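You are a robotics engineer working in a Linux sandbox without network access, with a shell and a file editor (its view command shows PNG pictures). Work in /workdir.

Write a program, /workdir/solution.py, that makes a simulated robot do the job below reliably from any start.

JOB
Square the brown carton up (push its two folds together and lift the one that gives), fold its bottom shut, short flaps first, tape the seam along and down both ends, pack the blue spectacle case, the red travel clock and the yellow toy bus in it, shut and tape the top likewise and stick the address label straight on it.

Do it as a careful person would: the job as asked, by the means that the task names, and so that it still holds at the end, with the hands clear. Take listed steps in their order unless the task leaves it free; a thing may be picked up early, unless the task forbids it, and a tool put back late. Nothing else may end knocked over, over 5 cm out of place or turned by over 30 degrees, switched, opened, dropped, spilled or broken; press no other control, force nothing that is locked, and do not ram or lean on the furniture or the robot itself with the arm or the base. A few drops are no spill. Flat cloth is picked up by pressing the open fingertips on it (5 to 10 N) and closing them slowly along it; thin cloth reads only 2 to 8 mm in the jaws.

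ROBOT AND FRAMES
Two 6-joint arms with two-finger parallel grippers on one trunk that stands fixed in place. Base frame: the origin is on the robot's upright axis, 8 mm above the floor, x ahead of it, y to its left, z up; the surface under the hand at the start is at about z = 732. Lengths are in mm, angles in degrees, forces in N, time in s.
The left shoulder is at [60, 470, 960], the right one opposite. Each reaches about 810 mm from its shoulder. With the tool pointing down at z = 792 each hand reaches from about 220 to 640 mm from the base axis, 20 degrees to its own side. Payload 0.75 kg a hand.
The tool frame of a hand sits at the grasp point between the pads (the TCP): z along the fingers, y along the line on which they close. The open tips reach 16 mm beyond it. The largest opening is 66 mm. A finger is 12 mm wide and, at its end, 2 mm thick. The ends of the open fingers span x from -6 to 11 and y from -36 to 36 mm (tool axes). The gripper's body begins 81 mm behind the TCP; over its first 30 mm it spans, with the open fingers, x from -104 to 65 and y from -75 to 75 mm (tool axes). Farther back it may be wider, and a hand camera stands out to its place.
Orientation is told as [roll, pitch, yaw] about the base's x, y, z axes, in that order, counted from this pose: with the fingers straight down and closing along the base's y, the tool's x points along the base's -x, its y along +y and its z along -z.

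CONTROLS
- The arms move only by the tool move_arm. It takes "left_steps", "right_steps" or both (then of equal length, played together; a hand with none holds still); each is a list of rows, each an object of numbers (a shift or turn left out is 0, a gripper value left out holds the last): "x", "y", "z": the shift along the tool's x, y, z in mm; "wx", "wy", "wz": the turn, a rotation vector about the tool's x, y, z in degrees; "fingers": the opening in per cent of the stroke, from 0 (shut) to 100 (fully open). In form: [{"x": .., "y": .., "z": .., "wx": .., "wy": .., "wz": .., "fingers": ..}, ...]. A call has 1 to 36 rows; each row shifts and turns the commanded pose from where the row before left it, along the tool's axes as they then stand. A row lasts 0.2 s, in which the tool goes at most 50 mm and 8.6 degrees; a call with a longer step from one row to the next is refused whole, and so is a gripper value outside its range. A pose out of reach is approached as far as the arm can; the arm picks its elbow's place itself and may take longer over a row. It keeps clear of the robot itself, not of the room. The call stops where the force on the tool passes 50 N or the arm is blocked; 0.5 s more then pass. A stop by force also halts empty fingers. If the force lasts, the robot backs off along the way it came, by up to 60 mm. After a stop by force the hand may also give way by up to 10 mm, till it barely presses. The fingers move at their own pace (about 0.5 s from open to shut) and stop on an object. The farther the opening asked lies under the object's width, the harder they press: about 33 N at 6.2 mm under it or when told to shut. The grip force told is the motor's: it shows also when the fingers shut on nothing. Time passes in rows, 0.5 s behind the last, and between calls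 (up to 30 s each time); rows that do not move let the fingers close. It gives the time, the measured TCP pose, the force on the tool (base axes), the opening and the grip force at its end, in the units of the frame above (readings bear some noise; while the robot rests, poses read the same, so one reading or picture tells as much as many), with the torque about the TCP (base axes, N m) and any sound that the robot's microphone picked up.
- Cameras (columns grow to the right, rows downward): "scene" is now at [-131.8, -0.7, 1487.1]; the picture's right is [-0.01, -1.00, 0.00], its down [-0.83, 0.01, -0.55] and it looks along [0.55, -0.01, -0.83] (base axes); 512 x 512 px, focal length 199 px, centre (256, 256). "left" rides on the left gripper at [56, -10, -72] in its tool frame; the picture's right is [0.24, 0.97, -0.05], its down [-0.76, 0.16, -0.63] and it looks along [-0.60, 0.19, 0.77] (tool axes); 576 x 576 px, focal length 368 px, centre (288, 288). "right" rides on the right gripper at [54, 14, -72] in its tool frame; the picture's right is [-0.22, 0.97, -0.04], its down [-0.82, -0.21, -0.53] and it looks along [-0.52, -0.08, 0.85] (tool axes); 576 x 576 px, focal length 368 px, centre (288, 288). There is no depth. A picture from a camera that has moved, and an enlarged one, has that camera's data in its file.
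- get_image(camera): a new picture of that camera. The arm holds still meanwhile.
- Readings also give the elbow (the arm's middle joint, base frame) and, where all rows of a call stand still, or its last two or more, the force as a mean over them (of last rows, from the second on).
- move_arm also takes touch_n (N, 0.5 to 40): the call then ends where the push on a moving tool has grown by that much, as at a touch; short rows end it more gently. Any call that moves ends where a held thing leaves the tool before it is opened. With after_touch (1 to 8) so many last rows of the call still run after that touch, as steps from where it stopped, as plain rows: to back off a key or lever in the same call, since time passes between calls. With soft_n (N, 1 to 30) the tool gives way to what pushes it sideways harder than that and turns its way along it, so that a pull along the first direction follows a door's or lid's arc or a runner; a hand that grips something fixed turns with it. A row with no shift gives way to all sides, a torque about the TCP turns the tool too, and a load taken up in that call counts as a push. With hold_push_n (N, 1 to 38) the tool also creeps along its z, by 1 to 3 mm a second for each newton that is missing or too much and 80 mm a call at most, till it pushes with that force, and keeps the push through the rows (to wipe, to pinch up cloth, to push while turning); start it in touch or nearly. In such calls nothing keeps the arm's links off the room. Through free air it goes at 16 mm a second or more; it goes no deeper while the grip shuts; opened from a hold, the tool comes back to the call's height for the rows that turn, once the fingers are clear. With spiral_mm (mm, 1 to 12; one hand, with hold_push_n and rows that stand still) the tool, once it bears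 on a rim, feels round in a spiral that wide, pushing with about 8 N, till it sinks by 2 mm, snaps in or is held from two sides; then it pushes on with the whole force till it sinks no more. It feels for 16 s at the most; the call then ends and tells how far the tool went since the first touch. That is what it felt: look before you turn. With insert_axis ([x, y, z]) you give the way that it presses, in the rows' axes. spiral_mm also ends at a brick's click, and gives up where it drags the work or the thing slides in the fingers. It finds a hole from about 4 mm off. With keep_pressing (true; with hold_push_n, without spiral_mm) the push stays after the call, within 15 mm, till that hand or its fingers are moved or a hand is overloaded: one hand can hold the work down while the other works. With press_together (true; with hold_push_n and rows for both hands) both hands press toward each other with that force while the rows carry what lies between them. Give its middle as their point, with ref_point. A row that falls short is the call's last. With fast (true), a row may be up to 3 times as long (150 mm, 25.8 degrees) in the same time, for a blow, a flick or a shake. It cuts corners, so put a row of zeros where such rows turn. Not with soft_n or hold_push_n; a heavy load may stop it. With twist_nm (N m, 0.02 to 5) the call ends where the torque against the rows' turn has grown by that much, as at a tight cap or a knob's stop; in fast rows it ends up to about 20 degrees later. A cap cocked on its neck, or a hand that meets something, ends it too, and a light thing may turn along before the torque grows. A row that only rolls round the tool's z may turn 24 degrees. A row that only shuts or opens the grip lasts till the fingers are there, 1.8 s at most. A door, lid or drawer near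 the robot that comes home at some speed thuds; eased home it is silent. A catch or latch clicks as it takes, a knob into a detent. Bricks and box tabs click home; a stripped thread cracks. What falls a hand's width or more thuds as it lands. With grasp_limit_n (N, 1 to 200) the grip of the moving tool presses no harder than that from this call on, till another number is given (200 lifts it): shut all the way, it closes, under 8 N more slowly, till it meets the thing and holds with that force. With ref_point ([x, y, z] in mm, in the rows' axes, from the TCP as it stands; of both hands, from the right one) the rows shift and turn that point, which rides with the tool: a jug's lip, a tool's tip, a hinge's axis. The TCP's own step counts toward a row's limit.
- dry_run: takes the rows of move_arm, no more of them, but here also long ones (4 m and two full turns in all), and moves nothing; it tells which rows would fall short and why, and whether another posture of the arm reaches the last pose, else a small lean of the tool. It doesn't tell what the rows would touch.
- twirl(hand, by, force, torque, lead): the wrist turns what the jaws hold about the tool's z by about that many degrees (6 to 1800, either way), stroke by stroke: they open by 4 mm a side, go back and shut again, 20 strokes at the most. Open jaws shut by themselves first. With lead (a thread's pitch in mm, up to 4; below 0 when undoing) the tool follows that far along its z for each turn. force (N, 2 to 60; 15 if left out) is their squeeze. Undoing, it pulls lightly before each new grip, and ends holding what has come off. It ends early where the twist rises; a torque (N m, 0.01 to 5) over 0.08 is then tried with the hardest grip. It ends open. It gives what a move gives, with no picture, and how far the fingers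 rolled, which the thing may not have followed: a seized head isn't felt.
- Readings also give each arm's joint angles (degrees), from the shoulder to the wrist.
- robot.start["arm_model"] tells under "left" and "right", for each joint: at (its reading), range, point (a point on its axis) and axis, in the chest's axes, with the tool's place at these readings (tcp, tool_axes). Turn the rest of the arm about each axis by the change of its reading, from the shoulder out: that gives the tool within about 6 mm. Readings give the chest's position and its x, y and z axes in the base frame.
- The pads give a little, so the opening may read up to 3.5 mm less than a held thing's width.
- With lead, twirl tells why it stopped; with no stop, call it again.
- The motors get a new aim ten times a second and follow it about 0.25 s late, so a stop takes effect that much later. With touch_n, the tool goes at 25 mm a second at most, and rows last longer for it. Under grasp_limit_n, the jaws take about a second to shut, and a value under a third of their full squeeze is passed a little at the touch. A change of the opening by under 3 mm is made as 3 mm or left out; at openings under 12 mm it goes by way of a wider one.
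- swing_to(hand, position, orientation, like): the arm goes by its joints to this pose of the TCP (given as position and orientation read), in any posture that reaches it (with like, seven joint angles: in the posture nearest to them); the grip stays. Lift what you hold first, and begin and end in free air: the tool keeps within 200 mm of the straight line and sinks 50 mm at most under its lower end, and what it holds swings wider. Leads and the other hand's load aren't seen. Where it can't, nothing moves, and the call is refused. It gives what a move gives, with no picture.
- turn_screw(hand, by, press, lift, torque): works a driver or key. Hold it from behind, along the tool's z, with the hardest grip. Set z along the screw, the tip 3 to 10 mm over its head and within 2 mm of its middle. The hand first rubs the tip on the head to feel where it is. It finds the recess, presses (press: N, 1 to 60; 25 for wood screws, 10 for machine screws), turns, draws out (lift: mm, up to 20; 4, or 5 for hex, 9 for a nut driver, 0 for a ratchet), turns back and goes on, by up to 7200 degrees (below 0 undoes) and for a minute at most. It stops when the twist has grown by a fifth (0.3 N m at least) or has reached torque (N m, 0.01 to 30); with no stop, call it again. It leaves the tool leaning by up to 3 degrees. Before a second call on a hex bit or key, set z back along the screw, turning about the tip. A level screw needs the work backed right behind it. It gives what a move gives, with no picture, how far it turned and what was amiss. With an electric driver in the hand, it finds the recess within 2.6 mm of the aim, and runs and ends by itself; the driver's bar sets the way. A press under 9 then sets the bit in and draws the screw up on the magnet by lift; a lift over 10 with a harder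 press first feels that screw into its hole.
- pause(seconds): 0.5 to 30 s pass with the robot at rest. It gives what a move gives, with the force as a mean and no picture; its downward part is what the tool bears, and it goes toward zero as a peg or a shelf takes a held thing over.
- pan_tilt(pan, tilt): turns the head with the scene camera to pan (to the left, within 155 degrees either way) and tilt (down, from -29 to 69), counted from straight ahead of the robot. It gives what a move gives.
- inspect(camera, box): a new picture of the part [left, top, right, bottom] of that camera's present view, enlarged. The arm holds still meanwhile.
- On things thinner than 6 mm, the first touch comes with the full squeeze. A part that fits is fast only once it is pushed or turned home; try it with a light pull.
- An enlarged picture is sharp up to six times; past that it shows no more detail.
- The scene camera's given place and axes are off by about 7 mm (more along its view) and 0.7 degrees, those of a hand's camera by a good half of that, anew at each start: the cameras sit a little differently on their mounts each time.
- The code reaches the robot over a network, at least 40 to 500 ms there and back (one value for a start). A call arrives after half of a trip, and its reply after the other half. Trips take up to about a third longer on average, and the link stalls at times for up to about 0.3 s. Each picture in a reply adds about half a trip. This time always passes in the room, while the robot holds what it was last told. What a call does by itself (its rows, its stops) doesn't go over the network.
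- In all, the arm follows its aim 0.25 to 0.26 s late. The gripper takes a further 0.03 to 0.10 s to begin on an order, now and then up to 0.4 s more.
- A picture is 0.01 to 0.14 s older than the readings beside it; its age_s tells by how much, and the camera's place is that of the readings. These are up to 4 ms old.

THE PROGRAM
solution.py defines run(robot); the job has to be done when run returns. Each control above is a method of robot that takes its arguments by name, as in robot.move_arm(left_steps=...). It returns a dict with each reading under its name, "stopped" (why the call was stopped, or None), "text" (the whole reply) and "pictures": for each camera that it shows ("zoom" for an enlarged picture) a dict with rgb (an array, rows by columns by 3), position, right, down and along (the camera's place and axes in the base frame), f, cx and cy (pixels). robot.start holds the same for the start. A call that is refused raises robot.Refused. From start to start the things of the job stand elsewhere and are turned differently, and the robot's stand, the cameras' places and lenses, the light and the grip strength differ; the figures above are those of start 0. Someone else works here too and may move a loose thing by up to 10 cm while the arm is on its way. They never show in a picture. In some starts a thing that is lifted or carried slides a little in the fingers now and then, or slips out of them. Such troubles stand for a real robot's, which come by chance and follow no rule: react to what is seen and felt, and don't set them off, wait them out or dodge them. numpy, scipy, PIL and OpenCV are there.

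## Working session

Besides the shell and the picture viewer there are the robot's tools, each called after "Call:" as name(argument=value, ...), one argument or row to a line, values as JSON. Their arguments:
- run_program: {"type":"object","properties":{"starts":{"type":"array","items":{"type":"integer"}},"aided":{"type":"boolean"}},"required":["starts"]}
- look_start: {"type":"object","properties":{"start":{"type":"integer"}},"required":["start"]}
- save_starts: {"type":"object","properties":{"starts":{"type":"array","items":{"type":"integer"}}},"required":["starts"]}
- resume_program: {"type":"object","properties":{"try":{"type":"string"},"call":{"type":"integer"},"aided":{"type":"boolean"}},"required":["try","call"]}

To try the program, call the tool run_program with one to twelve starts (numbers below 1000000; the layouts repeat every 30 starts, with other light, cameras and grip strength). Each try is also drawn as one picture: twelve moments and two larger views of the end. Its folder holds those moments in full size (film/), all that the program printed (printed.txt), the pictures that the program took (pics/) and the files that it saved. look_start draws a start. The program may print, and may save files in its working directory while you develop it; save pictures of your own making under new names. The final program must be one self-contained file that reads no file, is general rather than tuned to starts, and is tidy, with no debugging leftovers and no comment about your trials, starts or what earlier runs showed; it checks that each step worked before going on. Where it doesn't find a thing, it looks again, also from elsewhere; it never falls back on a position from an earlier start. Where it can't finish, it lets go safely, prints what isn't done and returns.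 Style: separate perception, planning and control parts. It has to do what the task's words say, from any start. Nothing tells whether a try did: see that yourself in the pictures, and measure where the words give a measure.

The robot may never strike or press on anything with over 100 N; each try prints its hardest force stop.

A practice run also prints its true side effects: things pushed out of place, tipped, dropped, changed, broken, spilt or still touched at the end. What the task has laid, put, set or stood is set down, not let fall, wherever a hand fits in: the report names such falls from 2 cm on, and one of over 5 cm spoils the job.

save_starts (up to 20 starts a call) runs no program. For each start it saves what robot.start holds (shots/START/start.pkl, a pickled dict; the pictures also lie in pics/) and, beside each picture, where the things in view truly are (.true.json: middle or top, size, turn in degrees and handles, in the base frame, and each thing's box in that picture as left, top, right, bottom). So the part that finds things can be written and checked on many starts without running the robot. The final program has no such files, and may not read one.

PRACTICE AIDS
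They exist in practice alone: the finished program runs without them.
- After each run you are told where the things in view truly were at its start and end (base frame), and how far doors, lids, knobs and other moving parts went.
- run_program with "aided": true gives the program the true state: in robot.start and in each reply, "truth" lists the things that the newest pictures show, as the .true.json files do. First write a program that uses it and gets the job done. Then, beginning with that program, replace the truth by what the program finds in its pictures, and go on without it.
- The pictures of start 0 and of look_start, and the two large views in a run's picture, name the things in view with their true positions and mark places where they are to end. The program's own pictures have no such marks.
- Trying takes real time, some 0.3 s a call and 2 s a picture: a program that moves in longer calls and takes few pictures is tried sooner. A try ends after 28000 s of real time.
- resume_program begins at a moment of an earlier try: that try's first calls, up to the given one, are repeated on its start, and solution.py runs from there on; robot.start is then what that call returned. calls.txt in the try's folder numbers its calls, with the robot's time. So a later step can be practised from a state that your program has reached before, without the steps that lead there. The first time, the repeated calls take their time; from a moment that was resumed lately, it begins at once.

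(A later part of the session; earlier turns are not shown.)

```bash
cd /workdir && sed -i "s/{\*\*vars(lib),'job':job,'sc':sc}/{**vars(lib),'job':job,'sc':sc,'lib':lib}/" dev/sim.py && time OMP_NUM_THREADS=1 python3 dev/sim.py square_up: all 2>&1 | cut -c1-100 | tail -32; python3 build.py :
```

```text
0 8s sim758 [395, -90, -44]   
1 28s sim825 [350, -150, -39]   
2 11s sim829 [410, -130, -44]   
3 19s sim841 [365, -170, -44]   
4 10s sim808 [380, -70, -44]   
5 24s sim826 [350, -150, -39]   
6 13s sim741 [425, -90, -44]   
7 9s sim751 [395, -90, -44]   
8 16s sim764 [425, -90, -49]   
9 49s sim894 [335, -230, -44]   
10 9s sim805 [395, -90, -44]   
11 6s sim249 [323, -168, -94]  TROUBLE the spectacle case had to be pulled nearer @square_up>make_ro
12 7s sim769 [395, -90, -44]   
13 9s sim811 [395, -90, -44]   
14 7s sim776 [395, -90, -44]   
15 28s sim860 [335, -150, -44]   
16 12s sim862 [395, -90, -44]   
17 10s sim832 [395, -130, -44]   
18 46s sim966 [415, -230, -44]   
19 9s sim804 [395, -90, -44]   
20 15s sim793 [425, -90, -44]   
21 19s sim889 [350, -110, -49]   
22 9s sim848 [395, -90, -44]   
23 8s sim814 [395, -90, -44]   
24 35s sim815 [425, -90, -44]   
25 7s sim775 [395, -90, -44]   
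26 0s sim0 [251, -25, -82]  TROUBLE there is no room to work on the table @square_up>make_room>plan_
27 8s sim791 [395, -90, -44]   
28 7s sim790 [395, -90, -44]   
29 10s sim820 [395, -90, -44]   
real	3m46.570s
user	7m26.184s
sys	0m0.188s
```

```bash
cd /workdir && OMP_NUM_THREADS=1 python3 dev/sim.py square_up 11 -v 2>&1 | cut -c1-140 | grep -v travel | head -24; bash dev/w.sh square_up 26 2>&1 | cut -c1-160 | tail -12; sed -n 1,57p dev/sim.py | grep -n "def make" -A24 | cut -c1-220
```

```text
room [33, 89, 13] bus
Once more, since the toy bus had to be pulled nearer.
room [33, 89, 13]
room [30, 28, 4] case
Once more, since the spectacle case had to be pulled nearer.
Once more, since the spectacle case had to be pulled nearer.
Once more, since the spectacle case had to be pulled nearer.
Once more, since the spectacle case had to be pulled nearer.
Once more, since the spectacle case had to be pulled nearer.
Once more, since the spectacle case had to be pulled nearer.
Once more, since the spectacle case had to be pulled nearer.
Once more, since the spectacle case had to be pulled nearer.
Once more, since the spectacle case had to be pulled nearer.
Once more, since the spectacle case had to be pulled nearer.
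Once more, since the spectacle case had to be pulled nearer.
11 6s sim249 [323, -168, -94]  TROUBLE the spectacle case had to be pulled nearer @square_up>make_room 
WHY 576 all((blocks.gaps(start.toward(dragged_at(moved),share).at(point
WHY 195 Kinematics('left').margin(Kinematics('left').inverse(FOLD_GRIPS[
WHY 120 scene.edge_distance(moved.base.at([(0,0,0),(LENGTH + WIDTH,0
WHY 6 opening.slack - 0.1
26 0s sim0 [251,-25,-82]  TROUBLE there is no room to work on the table @square_up>make_room>plan_flat_place>choose_place>choose_place 
45:def make(st):
46-    job=Job(Fake(st)); job.rig.robot.job=job; d=DB[st]; sc=job.scene; z=d['z']
47-    def survey():
48-        for n,v in d.items():
49-            if n.isupper(): k=getattr(lib,n); sc.things[k]=Thing(k,upright(v[0],v[1],z,v[2]),vec(v[3],v[3],v[4]),0)
50-        sc.carton=Carton.flat(upright(*d['carton'][:2],z,d['carton'][2]))
51-    def look(guess,**k): sc.carton=guess; return guess
52-    sc.survey=survey; sc.look_for=lambda k,*a,**kw:sc.things[k]; sc.look_at_carton=look
53-    c=job.rig.calibration; c.table=z; c.see_fingers=lambda *a:True; c.solve=lambda:None
54-    job.rig.turn_head(0,0); survey()
55-    exec(open('/workdir/dev/stubs.py').read(),{**vars(lib),'job':job,'sc':sc,'lib':lib})
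56-    return job
57-def one(st):
```

```bash
cd /workdir && python3 - <<'EOF'
import sys; sys.path.insert(0,'dev')
from sub import *
sub('g_','vec(-58, -38, 16)','vec(-58, -38, 48)')
sub('g_','"""The room under the label\'s free end."""','"""The label\'s free end, and the room that it may droop into."""')
sub('i_','thing.outline() + 20 * UP','thing.outline() + 60 * UP')
EOF
OMP_NUM_THREADS=1 python3 dev/sim.py square_up: 11,26,16,21 2>&1 | cut -c1-140;  bash dev/w.sh square_up 11 2>&1 | cut -c1-160 | tail -12
```

```text
11 6s sim249 [323, -168, -94]  TROUBLE the spectacle case had to be pulled nearer @square_up>make_room 
26 0s sim0 [251, -25, -82]  TROUBLE there is no room to work on the table @square_up>make_room>plan_flat_place>choose_place 
16 12s sim862 [395, -90, -44]   
21 18s sim886 [350, -110, -49]   
WHY ok [320,-140,-90] [1.4,0.5,1,0.9,1]
Once more,since the toy bus had to be pulled nearer.
WHY ok [320,-140,-90] [1.4,0.5,1,0.9,1]
WHY ok [340,-140,-90] [1,1,1,0.9,1]
Once more,since the spectacle case had to be pulled nearer.
11 6s sim249 [323,-168,-94]  TROUBLE the spectacle case had to be pulled nearer @square_up>make_room 
```

```bash
cd /workdir && cat dev/w.sh; cat > dev/top.py <<'EOF'
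# top view of a scene -> tmp/top.png   (import and call top(scene, extra boxes))
import numpy as np, cv2
def top(lib,sc,extra=(),name='/workdir/tmp/top.png'):
    im=np.full((520,900,3),255,np.uint8); P=lambda p:np.int32(np.c_[450-0.62*p[:,1]-60,560-0.62*p[:,0]])
    def poly(c,col): cv2.polylines(im,[cv2.convexHull(P(c))],True,col,1)
    poly(sc.things[lib.TABLE].box.corners(),(150,150,150))
    for b in sc.fixtures(): poly(b.corners(),(0,0,0))
    for k,col in ((lib.CASE,(255,0,0)),(lib.BUS,(0,190,220)),(lib.CLOCK,(0,0,255)),(lib.GUN,(0,150,0))):
        for t in sc.lying([k]):
            for b in t.boxes(): poly(b.corners(),col)
    poly(sc.carton.box.corners(),(30,90,160))
    for b in extra: poly(b.corners(),(255,0,255))
    cv2.imwrite(name,im)
EOF
cat > tmp/t1.py <<'EOF'
import sys; sys.argv=['sim','square_up','']; sys.path.insert(0,'/workdir/dev')
src=open('/workdir/dev/sim.py').read(); exec(src[:src.index('def one(st)')])
from top import top
for st in (11,26):
    job=make(st)
    try: job.square_up()
    except Exception as e: print(e)
    top(lib,job.scene,name=f'/workdir/tmp/top{st}.png')
import cv2; cv2.imwrite('/workdir/tmp/top.png',np.vstack([cv2.imread(f'/workdir/tmp/top{s}.png') for s in (11,26)]))
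EOF
OMP_NUM_THREADS=1 python3 tmp/t1.py | tail -3
```

```text
#!/bin/bash
# w.sh STEPS starts... : why-histograms
cd /workdir/dev; st=$1; shift
for s in "$@"; do OMP_NUM_THREADS=1 python3 sim.py $st $s -v why.py 2>&1 | grep -a "^WHY\|^$s \|^Once\|Error" | cut -c1-250 > /tmp/o$s.txt & if (( $(jobs -r | wc -l) >= 2 )); then wait -n; fi; done; wait; for s in "$@"; do uniq /tmp/o$s.txt | sed 's/1\.0/1/g; s/, /,/g'; done
the spectacle case had to be pulled nearer
there is no room to work on the table
```

View /workdir/tmp/top.png

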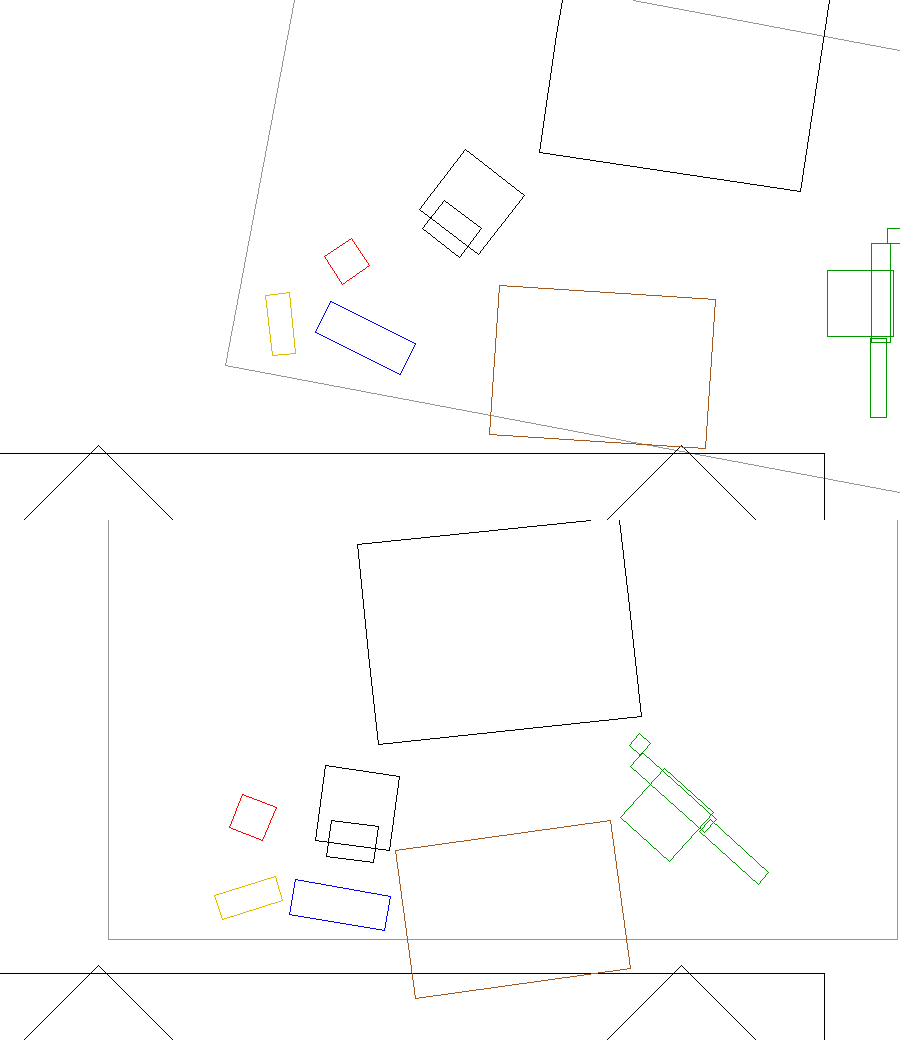

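```bash
cd /workdir && cat > tmp/t1.py <<'EOF'
import sys; sys.argv=['sim','square_up','']; sys.path.insert(0,'/workdir/dev')
src=open('/workdir/dev/sim.py').read(); exec(src[:src.index('def one(st)')])
job=make(26); sc=job.scene; c=sc.carton; boxes=sc.boxes(ITEMS); B=Blocks(boxes)
print(f0(B.gaps(c.outline())))
for x in range(260,380,20):
  for y in range(-100,20,10):
    for yaw in range(-120,-60,5):
      m=c._replace(base=upright(x,y,sc.table,yaw)); g=B.gaps(m.outline())
      if g.min()<-3: continue
      o=plan_opening(m,boxes)
      if o.slack>0: print(x,y,yaw,f0(g.min()),round(o.slack,2),round(plan_bending_place(sc,m,o.option['right'],boxes).slack,2))
EOF
OMP_NUM_THREADS=1 python3 tmp/t1.py | tail -40
```

```text
[179, 13, 54, 56, 408, 112, 21, 121, 144, 91]
300 -20 -85 7 0.37 1.0
300 -10 -85 -2 0.37 0.66
```

```bash
cd /workdir && sed -n '/^class Gun/,/^class Finder/p' src/e_things.py; cat > tmp/t1.py <<'EOF'
import sys; sys.argv=['sim','square_up','']; sys.path.insert(0,'/workdir/dev')
src=open('/workdir/dev/sim.py').read(); exec(src[:src.index('def one(st)')])
job=make(11); sc=job.scene
def stop(t):
    if t.kind is CASE: raise KeyError
    Job.pull_nearer(job,t)
job.pull_nearer=stop
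try: job.square_up()
except KeyError: pass
th=sc.things[CASE]; g=plan_item_grasp(sc,th); print(f0(th.middle),th.pose.yaw,g.slack); room=room_for_item(sc,th)
import collections; H=collections.Counter()
for p in sc.places((380,300),200,25):
  for turn in steps(90,15):
    m=th._replace(pose=upright(*p,th.pose.yaw+turn)); s=list(resting_slacks(sc,m,25))
    if min(s)>0: s+=[room.slack(from_above(m.pose@g.option)),max(room.slack(from_above(a.pose@item_grasp(th,25))) for a in m.turns())]
    k=next((i for i,v in enumerate(s) if v<=0),-1); H[k]+=1
    if k<0: print(f0(p),turn,f1(s))
print(H)
EOF
OMP_NUM_THREADS=1 python3 tmp/t1.py | tail -20
```

```text
class Gun(Kind):
    """The tape gun as it rests on one of its sides. In its own frame x runs from the handle to the roller."""

    def __init__(self, slope, roll):
        faces = [drum(*HUB[:2], 37.5, 55), drum(*HUB[:2], 53.5, 55), drum(*ROLLER[:2], 12.5, 55)]
        ribbon = np.array([(x, y, z) for x, y in ((231, 55), (281, -33)) for z in (8, 55)], float)
        body = [drum(*HUB[:2], 53.2, 6, 55), drum(*ROLLER[:2], 12.2, 8, 55), rounded_block((0, -13, 11), (127, 13, 47), 6)]
        parts, axes = body + [box_corners((120, -20, 0), (280, 10, 58))], rot_y(-slope) @ rot_x(roll)
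        self.rest = Pose(-(np.vstack(parts) @ axes[2]).min() * UP, axes)
        red, solids = grid((20, 60, 100), (0,), (32,)), body
        if not roll:
            red, solids = np.vstack([red, drum(*HUB[:2], 25, 55)[::5]]), [*faces, body[0], ribbon, *body[1:]]
        super().__init__('tape gun', list(map(self.rest.at, solids)), {'red': self.rest.at(red)},
                         np.arange(-180, 180, 6), 0.9)
        self.parts = list(map(self.rest.at, parts))
        self.handle_width = np.abs(axes[1]) @ (0, 26, 36)


GUNS = GUN, GUN_ON_FACE, GUN_ON_ROLL, GUN_ON_ROLLER = Gun(0, 0), Gun(0, 180), Gun(22, -90), Gun(5, 90)
GUN_TIPPED = Gun(8, -102)       # from its face so far that it comes to rest on its roll


class Thing(namedtuple('Thing', 'kind pose stretch score')):
    """A thing as found: where it lies, and how much longer, wider and higher it is than its kind."""

    @property
    def key(self):
        """Its kind, whichever side it rests on."""
        return GUN if isinstance(self.kind, Gun) else self.kind

    def solids(self):
        return [self.pose.at(solid * self.stretch) for solid in self.kind.solids]

    def lines(self, picture):
        return silhouettes(picture, self.solids(), self.kind.spacing)

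    @property
    def size(self):
        return (self.kind.high - self.kind.low) * self.stretch

    @property
    def box(self):
        return Box(self.pose, self.kind.low * self.stretch, self.kind.high * self.stretch)

    def boxes(self):
        return [Box(self.pose, part.min(0) * self.stretch * (1, 1, 0), part.max(0) * self.stretch) for part in self.kind.parts]

    def outline(self):
        return np.vstack([edge_points(box.corners()) for box in self.boxes()])

    @property
    def middle(self):
        return self.box.corners().mean(0)

    def turns(self):
        """An item in each of the frames in which it has the same shape."""
        return [self._replace(pose=self.pose @ upright(0, 0, 0, turn))
                for turn in range(0, 360, 90 if self.kind is CLOCK else 180)]


class Finder:
[358, 39, 749] 63.75000000000001 3.527037380528853
[530, 150, 731] -75.0 [1.0, 0.1, 1.0, 1.7, 1.1]
[555, 150, 731] -90.0 [0.2, 0.9, 1.0, 0.5, 1.7]
[555, 150, 731] -75.0 [0.8, 0.3, 1.0, 0.5, 1.7]
[555, 150, 731] 90.0 [0.2, 0.9, 1.0, 0.1, 1.7]
[555, 175, 731] -75.0 [0.0, 1.0, 1.0, 1.3, 1.7]
Counter({0: 549, 1: 275, 3: 16, -1: 5})
```

```bash
cd /workdir && python3 - <<'EOF'
import sys; sys.path.insert(0,'dev')
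from sub import *
sub('i_','''    return free.option, [kind for kind in ITEMS if best([free.option], set(ITEMS) - {kind}).slack < min(free.slack, 1)]
''','''    in_the_way = [kind for kind in ITEMS if best([free.option], set(ITEMS) - {kind}).slack < min(free.slack, 1)]
    if as_it_is and any(plan_item_grasp(scene, thing) and not plan_aside(scene, thing) for thing in scene.lying(in_the_way)):
        return as_it_is.option, []
    return free.option, in_the_way
''')
sub('i_','for place in places for turn in either_way(60, 30))','for place in places for turn in either_way(75, 25))')
sub('i_','''    yield blocks.gaps(points).min() / gap - 0.8''','''    yield blocks.gaps(points).min() / gap - 0.6''')
sub('i_','range(-110, -45, 10))]','range(-110, -45, 5))]')
sub('e_','''    def boxes(self):
        return [Box(self.pose, part.min(0) * self.stretch * (1, 1, 0), part.max(0) * self.stretch) for part in self.kind.parts]
''','''    def boxes(self):
        """Blocks that stand on the table and hold its parts."""
        return [Box(self.pose @ part.pose, part.low * self.stretch, part.high * self.stretch) for part in self.kind.parts]
''')
EOF
grep -n "parts" src/*.py dev/*.py | grep -v "^src/d_" | cut -c1-170; sed -n '/^class Kind/,/^def /p' src/e_things.py; grep -n "^HUB\|^ROLLER\|HUB," src/*.py | head -3;  cat src/l_plan_gun.py
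```

```text
src/a_geom.py:3:The file has five parts: geometry, the robot's model, perception, planning and control.
src/c_picture.py:163:        parts = [errors / self.SPREAD * 0.5]
src/c_picture.py:167:            parts.append(off / picture.scale(tool.p) * np.sqrt(8 / len(off)))
src/c_picture.py:170:            parts.append(heights - heights.mean())
src/c_picture.py:171:        return np.concatenate(parts)
src/e_things.py:25:        self.parts = [np.vstack(solids)]
src/e_things.py:56:        parts, axes = body + [box_corners((120, -20, 0), (280, 10, 58))], rot_y(-slope) @ rot_x(roll)
src/e_things.py:57:        self.rest = Pose(-(np.vstack(parts) @ axes[2]).min() * UP, axes)
src/e_things.py:63:        self.parts = list(map(self.rest.at, parts))
src/e_things.py:94:        """Blocks that stand on the table and hold its parts."""
src/e_things.py:95:        return [Box(self.pose @ part.pose, part.low * self.stretch, part.high * self.stretch) for part in self.kind.parts]
src/g_scene.py:6:# The parts of the tape's way: their x and their z in the carton's rim frame.
dev/calfit.py:28:    parts=[x[:18]/Calibration.SPREAD*.3,x[18:36]/Calibration.SPREAD*.3,x[36:]*0.1]; out=[]
dev/calfit.py:34:        parts.append(off*np.sqrt(8/len(off))); out.append(off)
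dev/calfit.py:35:    return out if detail else np.concatenate(parts)
class Kind:
    """What a thing looks like: convex solids in its own frame (origin on the table), and coloured spots."""

    def __init__(self, name, solids, spots, yaws, least, varies=False):
        self.name, self.solids, self.yaws, self.least, self.varies = name, solids, yaws, least, varies
        self.spots = {colour: np.array(points, float) for colour, points in spots.items()}
        self.low, self.high = np.vstack(solids).min(0) * (1, 1, 0), np.vstack(solids).max(0)
        self.spacing = float(np.clip(norm(self.high - self.low) / 22, 5, 30))
        self.parts = [np.vstack(solids)]


CASE = Kind('spectacle case', [rounded_block((-76, -27.4, 0), (76, 27.4, 36), 14)],
            {'glossy_blue': grid((-55, -20, 20, 55), (-14, 14), (34,))}, np.arange(-90, 90, 10), 0.75, varies=True)
CLOCK = Kind('travel clock', [drum(0, 0, 23.5, 26), rounded_block((-27.3, -27.3, 0), (27.3, 27.3, 26), 5)],
             {'pale': drum(0, 0, 14, 26)[::4], 'red': grid((-23, 23), (-23, 23), (24,))},
             np.arange(-45, 45, 15), 0.7, varies=True)
BUS = Kind('toy bus', [drum(x, 9, 9, 17, 21) @ rot_x(90).T for x in (-30, 30)]
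           + [rounded_block((-50, -18.5, 6), (50, 18.5, 40), 4)],
           {'dark': grid((-33, -27, 27, 33), (-20,), (9,)), 'warm': grid((-35, 0, 35), (-9, 9), (40,))},
           np.arange(-180, 180, 10), 0.8, varies=True)
LABEL_LENGTH, LABEL_WIDTH, FEEDER_HEIGHT = 114.0, 76.0, 75.0
LABEL = Kind('address label', [grid((-57, 57), (-38, 38), (FEEDER_HEIGHT,))],
             {'pale': grid((-50, -10, 15, 50), (-32, 32), (FEEDER_HEIGHT,)),
              'dark': grid((0, 40, 66), (-47, 47), (FEEDER_HEIGHT,))}, np.arange(-80, 81, 8), 0.9)
LEAFLET = Kind('leaflet', [np.array([(x, y, z) for x, z in ((0, 3), (150, 264)) for y in (-210, 210)], float)],
               {'pale': [(150 * t, y, 264 * t) for t in (0.1, 0.35, 0.6) for y in (-190, 0, 190)]},
               np.arange(-40, 41, 4), 0.7)
TABLE = Kind('table', [grid((-350, 350), (-636, 636), (0,))], {}, np.arange(-24, 25, 1), 0.04)
ROLLER, ROLLER_RADIUS = vec(292, -27, 31), 13.0
HUB, GUN_GRIP = vec(184, 29, 55), vec(105, 0, 29)


class Gun(Kind):
    """The tape gun as it rests on one of its sides. In its own frame x runs from the handle to the roller."""

    def __init__(self, slope, roll):
        faces = [drum(*HUB[:2], 37.5, 55), drum(*HUB[:2], 53.5, 55), drum(*ROLLER[:2], 12.5, 55)]
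        ribbon = np.array([(x, y, z) for x, y in ((231, 55), (281, -33)) for z in (8, 55)], float)
        body = [drum(*HUB[:2], 53.2, 6, 55), drum(*ROLLER[:2], 12.2, 8, 55), rounded_block((0, -13, 11), (127, 13, 47), 6)]
        parts, axes = body + [box_corners((120, -20, 0), (280, 10, 58))], rot_y(-slope) @ rot_x(roll)
        self.rest = Pose(-(np.vstack(parts) @ axes[2]).min() * UP, axes)
        red, solids = grid((20, 60, 100), (0,), (32,)), body
        if not roll:
            red, solids = np.vstack([red, drum(*HUB[:2], 25, 55)[::5]]), [*faces, body[0], ribbon, *body[1:]]
        super().__init__('tape gun', list(map(self.rest.at, solids)), {'red': self.rest.at(red)},
                         np.arange(-180, 180, 6), 0.9)
        self.parts = list(map(self.rest.at, parts))
        self.handle_width = np.abs(axes[1]) @ (0, 26, 36)


GUNS = GUN, GUN_ON_FACE, GUN_ON_ROLL, GUN_ON_ROLLER = Gun(0, 0), Gun(0, 180), Gun(22, -90), Gun(5, 90)
GUN_TIPPED = Gun(8, -102)       # from its face so far that it comes to rest on its roll


class Thing(namedtuple('Thing', 'kind pose stretch score')):
    """A thing as found: where it lies, and how much longer, wider and higher it is than its kind."""

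    @property
    def key(self):
        """Its kind, whichever side it rests on."""
        return GUN if isinstance(self.kind, Gun) else self.kind

    def solids(self):
        return [self.pose.at(solid * self.stretch) for solid in self.kind.solids]

    def lines(self, picture):
        return silhouettes(picture, self.solids(), self.kind.spacing)

    @property
    def size(self):
        return (self.kind.high - self.kind.low) * self.stretch

    @property
    def box(self):
        return Box(self.pose, self.kind.low * self.stretch, self.kind.high * self.stretch)

    def boxes(self):
        """Blocks that stand on the table and hold its parts."""
        return [Box(self.pose @ part.pose, part.low * self.stretch, part.high * self.stretch) for part in self.kind.parts]

    def outline(self):
        return np.vstack([edge_points(box.corners()) for box in self.boxes()])

    @property
    def middle(self):
        return self.box.corners().mean(0)

    def turns(self):
        """An item in each of the frames in which it has the same shape."""
        return [self._replace(pose=self.pose @ upright(0, 0, 0, turn))
                for turn in range(0, 360, 90 if self.kind is CLOCK else 180)]


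class Finder:
    """Looks for things in one picture."""

    def __init__(self, picture, near):
        self.picture, self.near = picture, near
        self.edges, self.colours = Edges(picture, near), Colours(picture, near)

    def ignore(self, solids):
        self.edges.ignore(self.picture.cover(solids, 2))

    def tint(self, thing, shifts=np.zeros((1, 3))):
        shares = []
        for colour, spots in thing.kind.spots.items():
            pixels = self.picture.project(thing.pose.at(spots * thing.stretch) + shifts[:, None])
            seen = sample(self.edges.unseen, pixels) < 0.5
            values = sample(getattr(self.colours, colour), pixels) * seen
            shares.append(values.sum(-1) / np.maximum(seen.sum(-1), 0.6 * len(spots)))
        return np.prod(shares, 0) ** (1 / len(shares)) if shares else np.zeros(len(shifts))

    def score(self, thing, level):
        return float(self.edges.mean(thing.lines(self.picture), level) + 0.7 * self.tint(thing)[0])

    def candidates(self, kind, places, count):
        """The likeliest (x, y, yaw) for a thing whose middle lies at one of some places."""
        found = []
        for yaw in kind.yaws:
            origin = places.mean(0) - rot_z(yaw) @ ((kind.low + kind.high) / 2 * (1, 1, 0))
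            thing, shifts = Thing(kind, upright(*origin, yaw), np.ones(3), 0), places - places.mean(0)
            tint = self.tint(thing, shifts)
            shifts, tint = shifts[tint >= 0.6 * tint.max()], tint[tint >= 0.6 * tint.max()]
            scores = self.edges.mean(thing.lines(self.picture), 0, shifts) + 0.7 * tint
            found += [(scores[k], *(origin + shifts[k])[:2], yaw) for k in np.argsort(-scores)[:6]]
        return distinct(found, 15, count)

    def find(self, kind, places, count=3):
        """The best match for a kind of thing about some places on a level, or None."""
        def build(v, score=0.0):
            return Thing(kind, upright(v[0], v[1], places[0, 2], v[2]), vec(v[3], v[3], v[4]), score)

        def judge(v, level):
            return self.score(build(v), level) - 3 * ((v[3] - 1) ** 2 + (v[4] - 1) ** 2)

        turn = 0.5 * (kind.yaws[1] - kind.yaws[0])
        strides = (4, 4, turn, 0.05 * kind.varies, 0.08 * kind.varies)
        fits = [climb(judge, (*start, 1, 1), strides) for start in self.candidates(kind, places, count)]
        values, score = max(fits, key=lambda fit: fit[1])
        return build(values, score) if score >= kind.least else None


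def area(middle, reach_x, reach_y, step):
src/e_things.py:45:ROLLER, ROLLER_RADIUS = vec(292, -27, 31), 13.0
src/e_things.py:46:HUB, GUN_GRIP = vec(184, 29, 55), vec(105, 0, 29)
src/l_plan_gun.py:71:    hub, push = (gun.pose @ gun.kind.rest @ upright(*HUB, 0)).shifted(30 * UP), unit(toppled(gun).pose.p - gun.pose.p)
# ======================================================================================
# Planning: picking the tape gun up and laying it down
# ======================================================================================

def gun_way(gun, grasp):
    """The right hand's poses at a resting gun: on the handle, off it, and above it."""
    tool = gun.pose @ gun.kind.rest @ grasp
    off = tool @ upright(0, 0, -55 * (gun.kind is GUN_TIPPED), 0)
    return [tool, off, off.shifted(70 * UP)]


def gun_slack(scene, gun, grasp):
    """How well the right hand can pick the gun up where it rests, or lay it down there."""
    room = Room('right', scene.boxes(but=[GUN]) + [scene.carton.box, scene.top()], 54)
    return 1.5 * room.slack(gun_way(gun, grasp)[::2])


def plan_gun_grasp(scene, gun):
    """A grasp with which the gun can be picked up and led along the seam; a little askew where the wrist needs it."""
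    def slacks(grasp):
        yield gun_slack(scene, gun, grasp)
        yield 2 * taping_slack(scene.carton, scene.boxes(but=[GUN]), grasp)

    return best_of((Pose(GUN_GRIP, rot_z(turn) @ rot_x(cant) @ gun_grasp(lean).R)
                    for lean, turn, cant in around(GUN_LEANS, either_way(12, 4), either_way(8, 8))), least(slacks))


def carrying_grasps(scene, gun):
    """All grasps with which the gun can be picked up where it rests, the best first."""
    grasps, roll = [], Blocks(gun.boxes()[:1])
    for lean, back, spin, turn in around((20, 10, 30, 0, -20, 45, -40), (0, 30), (180, 0), either_way(8, 8)):
        rest = gun.kind.rest
        grasp = rest.inverse() @ Pose(rest.at(GUN_GRIP - back * EX), rot_z(turn) @ tool_axes(0, lean, spin))
        if roll.gaps(gun_way(gun, grasp)[0].at(hand_points(54))).min() > 2 and gun_slack(scene, gun, grasp) > 0:
            grasps.append(grasp)
    return sorted(grasps, key=lambda grasp: gun_slack(scene, gun, grasp) < 0.5)


def plan_gun_move(scene, grasps, goal):
    """The one of some grasps with which the gun can be laid down as a goal has it, and that goal."""
    return best_of(((grasp, goal) for grasp in grasps), lambda move: gun_slack(scene, goal, move[0]))


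def plan_gun_rest(scene, grasps, kind=GUN, further=lambda gun: 1.0):
    """The same for a free place in the open, where the gun rests on some side and has slack for what is to follow."""
    blocks = Blocks(scene.boxes(but=[GUN]) + [scene.carton.box])
    points = Thing(kind, upright(0, 0, 0, 0), np.ones(3), 0).outline()

    def slacks(gun):
        yield scene.edge_distance(gun.pose.at(points)).min() / 30
        yield blocks.gaps(gun.pose.at(points)).min() / 25 - 0.6
        yield plan_gun_move(scene, grasps, gun).slack
        yield further(gun)

    places = (upright(400 + x, y - 560, scene.table, 40 + yaw) @ upright(-GUN_GRIP[0], 0, 0, 0)
              for x, y, yaw in around(either_way(120, 40), either_way(150, 50), either_way(180, 20)))
    rest = best_of((Thing(kind, place, np.ones(3), 0) for place in places), least(slacks))
    return rest and plan_gun_move(scene, grasps, rest.option)


def toppled(gun):
    """Where a gun that stands on edge comes to lie when it is pushed over onto its plate."""
    rest, half_width = gun.kind.rest, 42 if gun.kind is GUN_ON_ROLLER else 82
    return Thing(GUN, gun.pose @ upright(0, -half_width * np.sign(rest.R[1, 2]), 0, 0), np.ones(3), 0)


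def plan_toppling(scene, gun):
    """The right hand's poses for that push, high on the roll."""
    if gun.kind is GUN_ON_FACE or least(functools.partial(resting_slacks, scene, gap=10))(toppled(gun)) <= 0:
        return Choice(None, 0.0)
    hub, push = (gun.pose @ gun.kind.rest @ upright(*HUB, 0)).shifted(30 * UP), unit(toppled(gun).pose.p - gun.pose.p)
    return plan_drag('right', hub.shifted(-28 * push), hub.shifted(65 * push), scene.boxes(but=[GUN]) + [scene.carton.box])


def plan_gun_pull(scene, gun):
    """Where the gun, lying flat beyond the right hand's grasp, is to be slid by its roll."""
    return plan_pull(scene, gun, 'right', lambda moved: len(carrying_grasps(scene, moved)) / 6)
```

```bash
cd /workdir && python3 - <<'EOF'
import sys; sys.path.insert(0,'dev')
from sub import *
sub('e_','''        """Blocks that stand on the table and hold its parts."""
        return [Box(self.pose @ part.pose, part.low * self.stretch, part.high * self.stretch) for part in self.kind.parts]
''','''        """Blocks that stand on the table and hold its parts."""
        parts = [part * self.stretch for part in self.kind.parts]
        return [Box(self.pose, part.min(0) * (1, 1, 0), part.max(0)) for part in parts]
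''')
sub('e_','''        parts, axes = body + [box_corners((120, -20, 0), (280, 10, 58))], rot_y(-slope) @ rot_x(roll)
''','''        crossed = [np.clip(body[0], HUB - reach, HUB + reach) for reach in ((54, 36, 55), (36, 54, 55))]
        parts, axes = [*crossed, *body[1:], box_corners((120, -20, 0), (280, 10, 58))], rot_y(-slope) @ rot_x(roll)
''')
sub('l_','Blocks(gun.boxes()[:1])','Blocks(gun.boxes()[:2])')
EOF
OMP_NUM_THREADS=1 python3 dev/sim.py square_up: 11,26,9,18 2>&1 | cut -c1-140; python3 build.py :
```

```text
11 18s sim851 [365, -90, -49]   
26 1s sim0 [251, -25, -82]  TROUBLE there is no room to work on the table @square_up>make_room>plan_flat_place>choose_place 
9 53s sim892 [335, -230, -44]   
18 39s sim966 [415, -230, -44]   
```

```bash
cd /workdir && cat > tmp/t1.py <<'EOF'
import sys; sys.argv=['sim','square_up','']; sys.path.insert(0,'/workdir/dev')
src=open('/workdir/dev/sim.py').read(); exec(src[:src.index('def one(st)')])
job=make(26); sc=job.scene; c=sc.carton; boxes=sc.boxes(ITEMS); B=Blocks(boxes)
print(f0(B.gaps(c.outline())))
for x in range(260,380,20):
  for y in range(-100,20,20):
    for yaw in range(-120,-60,5):
      m=c._replace(base=upright(x,y,sc.table,yaw)); g=B.gaps(m.outline())
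      if g.min()<-12: continue
      o=plan_opening(m,boxes)
      if o.slack>0: print(x,y,yaw,f0(g.min()),g.argmin(),round(o.slack,2),round(plan_bending_place(sc,m,o.option['right'],boxes).slack,2))
      elif x==300 and g.min()>3: print('no',x,y,yaw,[[(f0(r.gaps(r.arm.inverse(gr.pose(m,10))).min()),int(r.gaps(r.arm.inverse(gr.pose(m,10))).argmin())) for gr in FOLD_GRIPS[s]] for s in SIDES for r in [Room(s,boxes,FOLD_WIDTHS[s])]])
EOF
OMP_NUM_THREADS=1 python3 tmp/t1.py | tail -40
```

```text
no 300 -60 -120 [[(-6, 2), (-4, 2), (-7, 2)], [(-39, 5), (-35, 5), (-38, 5)]]
no 300 -60 -115 [[(-10, 2), (-8, 2), (-7, 2)], [(-39, 5), (-35, 5), (-37, 5)]]
no 300 -60 -110 [[(-3, 2), (-3, 2), (-5, 2)], [(-38, 5), (-35, 5), (-34, 5)]]
no 300 -60 -105 [[(6, 2), (6, 2), (5, 2)], [(-22, 5), (-20, 5), (-22, 5)]]
no 300 -60 -100 [[(9, 1), (12, 1), (6, 1)], [(-16, 5), (-17, 3), (-17, 5)]]
no 300 -40 -120 [[(-12, 2), (-12, 2), (-7, 2)], [(-39, 5), (-35, 5), (-39, 5)]]
no 300 -40 -115 [[(-9, 2), (-9, 2), (-7, 2)], [(-39, 5), (-35, 5), (-39, 5)]]
no 300 -40 -110 [[(-2, 2), (0, 2), (-2, 2)], [(-38, 5), (-35, 5), (-33, 5)]]
no 300 -40 -105 [[(6, 2), (9, 2), (2, 2)], [(-19, 5), (-19, 5), (-21, 5)]]
no 300 -40 -100 [[(7, 2), (9, 2), (5, 2)], [(-14, 3), (-17, 3), (-9, 3)]]
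no 300 -40 -95 [[(8, 1), (10, 1), (6, 1)], [(6, 5), (4, 5), (14, 5)]]
no 300 -40 -85 [[(8, 2), (10, 2), (6, 2)], [(-10, 7), (-8, 7), (-8, 7)]]
no 300 -40 -80 [[(8, 2), (10, 2), (6, 2)], [(-17, 7), (-16, 7), (-16, 7)]]
no 300 -40 -75 [[(8, 2), (10, 2), (6, 2)], [(-17, 6), (-16, 6), (-16, 6)]]
no 300 -20 -120 [[(-12, 2), (-12, 2), (-7, 2)], [(-39, 5), (-35, 5), (-39, 5)]]
no 300 -20 -115 [[(-7, 2), (-6, 2), (-7, 2)], [(-39, 5), (-35, 5), (-39, 5)]]
no 300 -20 -110 [[(-4, 2), (-3, 2), (-4, 2)], [(-39, 5), (-29, 5), (-34, 5)]]
no 300 -20 -105 [[(2, 2), (2, 2), (1, 2)], [(-23, 5), (-21, 5), (-22, 5)]]
no 300 -20 -100 [[(7, 2), (7, 2), (6, 1)], [(-14, 3), (-17, 3), (-9, 3)]]
no 300 -20 -95 [[(8, 1), (10, 1), (6, 1)], [(16, 3), (16, 3), (17, 3)]]
no 300 -20 -90 [[(8, 2), (10, 2), (6, 2)], [(15, 7), (16, 7), (17, 7)]]
300 -20 -85 7 1 0.37 1.0
no 300 0 -120 [[(-11, 2), (-12, 2), (-11, 2)], [(-39, 5), (-28, 5), (-39, 5)]]
no 300 0 -115 [[(-6, 2), (-5, 2), (-7, 2)], [(-39, 5), (-28, 5), (-39, 5)]]
no 300 0 -110 [[(-1, 2), (0, 2), (-1, 2)], [(-39, 5), (-23, 5), (-39, 5)]]
no 300 0 -105 [[(5, 2), (5, 2), (4, 2)], [(-20, 5), (-17, 3), (-26, 5)]]
no 300 0 -100 [[(8, 1), (10, 1), (6, 1)], [(-14, 3), (-17, 3), (-9, 3)]]
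no 300 0 -95 [[(8, 1), (10, 1), (6, 1)], [(16, 3), (16, 3), (17, 3)]]
300 0 -85 -7 1 0.51 0.0
300 0 -75 -7 1 0.37 0.27
300 0 -70 -8 1 0.02 0.0
300 0 -65 -8 1 0.37 0.0
320 -100 -90 -8 6 0.44 0.67
320 -80 -90 -8 6 0.31 0.67
320 -60 -90 -8 6 0.28 0.67
320 -40 -90 -3 6 0.07 0.67
320 0 -85 -7 1 0.03 0.14
320 0 -75 -7 1 0.26 0.37
320 0 -65 -8 1 0.4 0.0
340 -100 -95 -8 6 0.21 0.61
```

```bash
cd /workdir && python3 - <<'EOF'
import sys; sys.path.insert(0,'dev')
from sub import *
between('i_','''    free = best(options, ITEMS)''','''def from_above''','''    free = best(options, ITEMS)
    if not free:
        return free
    as_it_is = best(options, ())
    if as_it_is.slack < min(free.slack, 0.8):
        in_the_way = [thing for thing in scene.lying(ITEMS)
                      if best([free.option], set(ITEMS) - {thing.kind}).slack < min(free.slack, 1)]
        if not as_it_is or all(plan_aside(scene, thing) or not plan_item_grasp(scene, thing) for thing in in_the_way):
            return free._replace(option=(free.option, [thing.kind for thing in in_the_way]))
    return as_it_is._replace(option=(as_it_is.option, []))


''')
sub('n_','place, in_the_way = choose_place(self.scene, options, slacks)','place, in_the_way = choose_place(self.scene, options, slacks).needed')
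sub('p_','''            place, in_the_way = plan_flat_place(self.scene)
            log('room', ''','''            plan = plan_flat_place(self.scene)
            if plan.slack < 0.4 and not self.gun_is_out:
                better = plan_flat_place(self.scene.imagined(without=GUN))
                if better.slack > 1.5 * plan.slack:
                    self.lay_gun_aside(better.option[0].base.at((LENGTH + WIDTH) * EX))
                    continue
            place, in_the_way = plan.needed
            log('room', round(plan.slack, 2), ''')
sub('p_','class Squaring(Worker):','class Squaring(GunHandling):')
sub('r_','class GunHandling(Folding):','class GunHandling(Worker):')
sub('r_','class Taping(GunHandling):','class Taping(Folding):')
sub('r_','''    @persistent
    def wield_gun(self):''','''    @persistent
    def lay_gun_aside(self, spot):
        """Have the gun lie well away from a spot, till it is needed."""
        def slack(gun):
            return Blocks(gun.boxes()).gaps(spot[None]).min() / 50 - 2.8

        gun = self.find_gun()
        if slack(gun) < -0.4:
            self.move_gun(plan_gun_rest(self.scene, carrying_grasps(self.scene, gun), GUN, slack))
            self.find_gun()

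    @persistent
    def wield_gun(self):''')
s=open('src/r_job.py').read(); i=s.index('class Taping'); open('src/r_job.py','w').write(s[i:])
p=open('src/p_job.py').read(); j=p.index('class Squaring'); open('src/o_gun.py','w').write(p[:j]+s[:i]); open('src/p_job.py','w').write(p[j:])
EOF
for s in 26 9 18 11; do OMP_NUM_THREADS=1 python3 dev/sim.py square_up,stand_up $s -v 2>&1 | grep -v travel | cut -c1-140 | grep -a "^room\|^site\|Once\|^$s\|HIT"; done; OMP_NUM_THREADS=1 python3 dev/sim.py square_up: 26; python3 build.py :
```

```text
room 0.93 [59, -36, -3]
room 2.11 [0, 0, 0]
site [365, -110, -44]
26 4s sim127 [365, -110, -44]   
room 1.12 [1, 25, 0]
room 2.1 [0, 0, 0]
site [350, -110, -44] bus clock case bus clock
site [350, -110, -44] clock case clock
site [350, -110, -44] case
Once more, since the spectacle case had to be pulled nearer.
site [350, -110, -44]
9 20s sim188 [350, -110, -44]   
room 0.68 [-32, 5, 1]
room 1.56 [0, 0, 0]
site [365, -130, -49]
18 2s sim100 [365, -130, -49]   
room 0.74 [36, 90, 8] case bus
room 0.74 [36, 90, 8] bus
Once more, since the toy bus had to be pulled nearer.
room 0.74 [36, 90, 8]
room 0.74 [11, 27, 2]
room 0.74 [3, 8, 1]
room 1.7 [0, 0, 0]
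site [365, -90, -49]
11 5s sim183 [365, -90, -49]   
26 23s sim822 [365, -110, -44]   
```

```bash
cd /workdir && python3 - <<'EOF'
import sys; sys.path.insert(0,'dev')
from sub import *
sub('o_',"        if slack(gun) < -0.4:","        if not self.gun_is_out or slack(gun) < -0.4:")
EOF
python3 build.py : && cp -r src tmp/src_ctx12a
```

```text
(no output)
```

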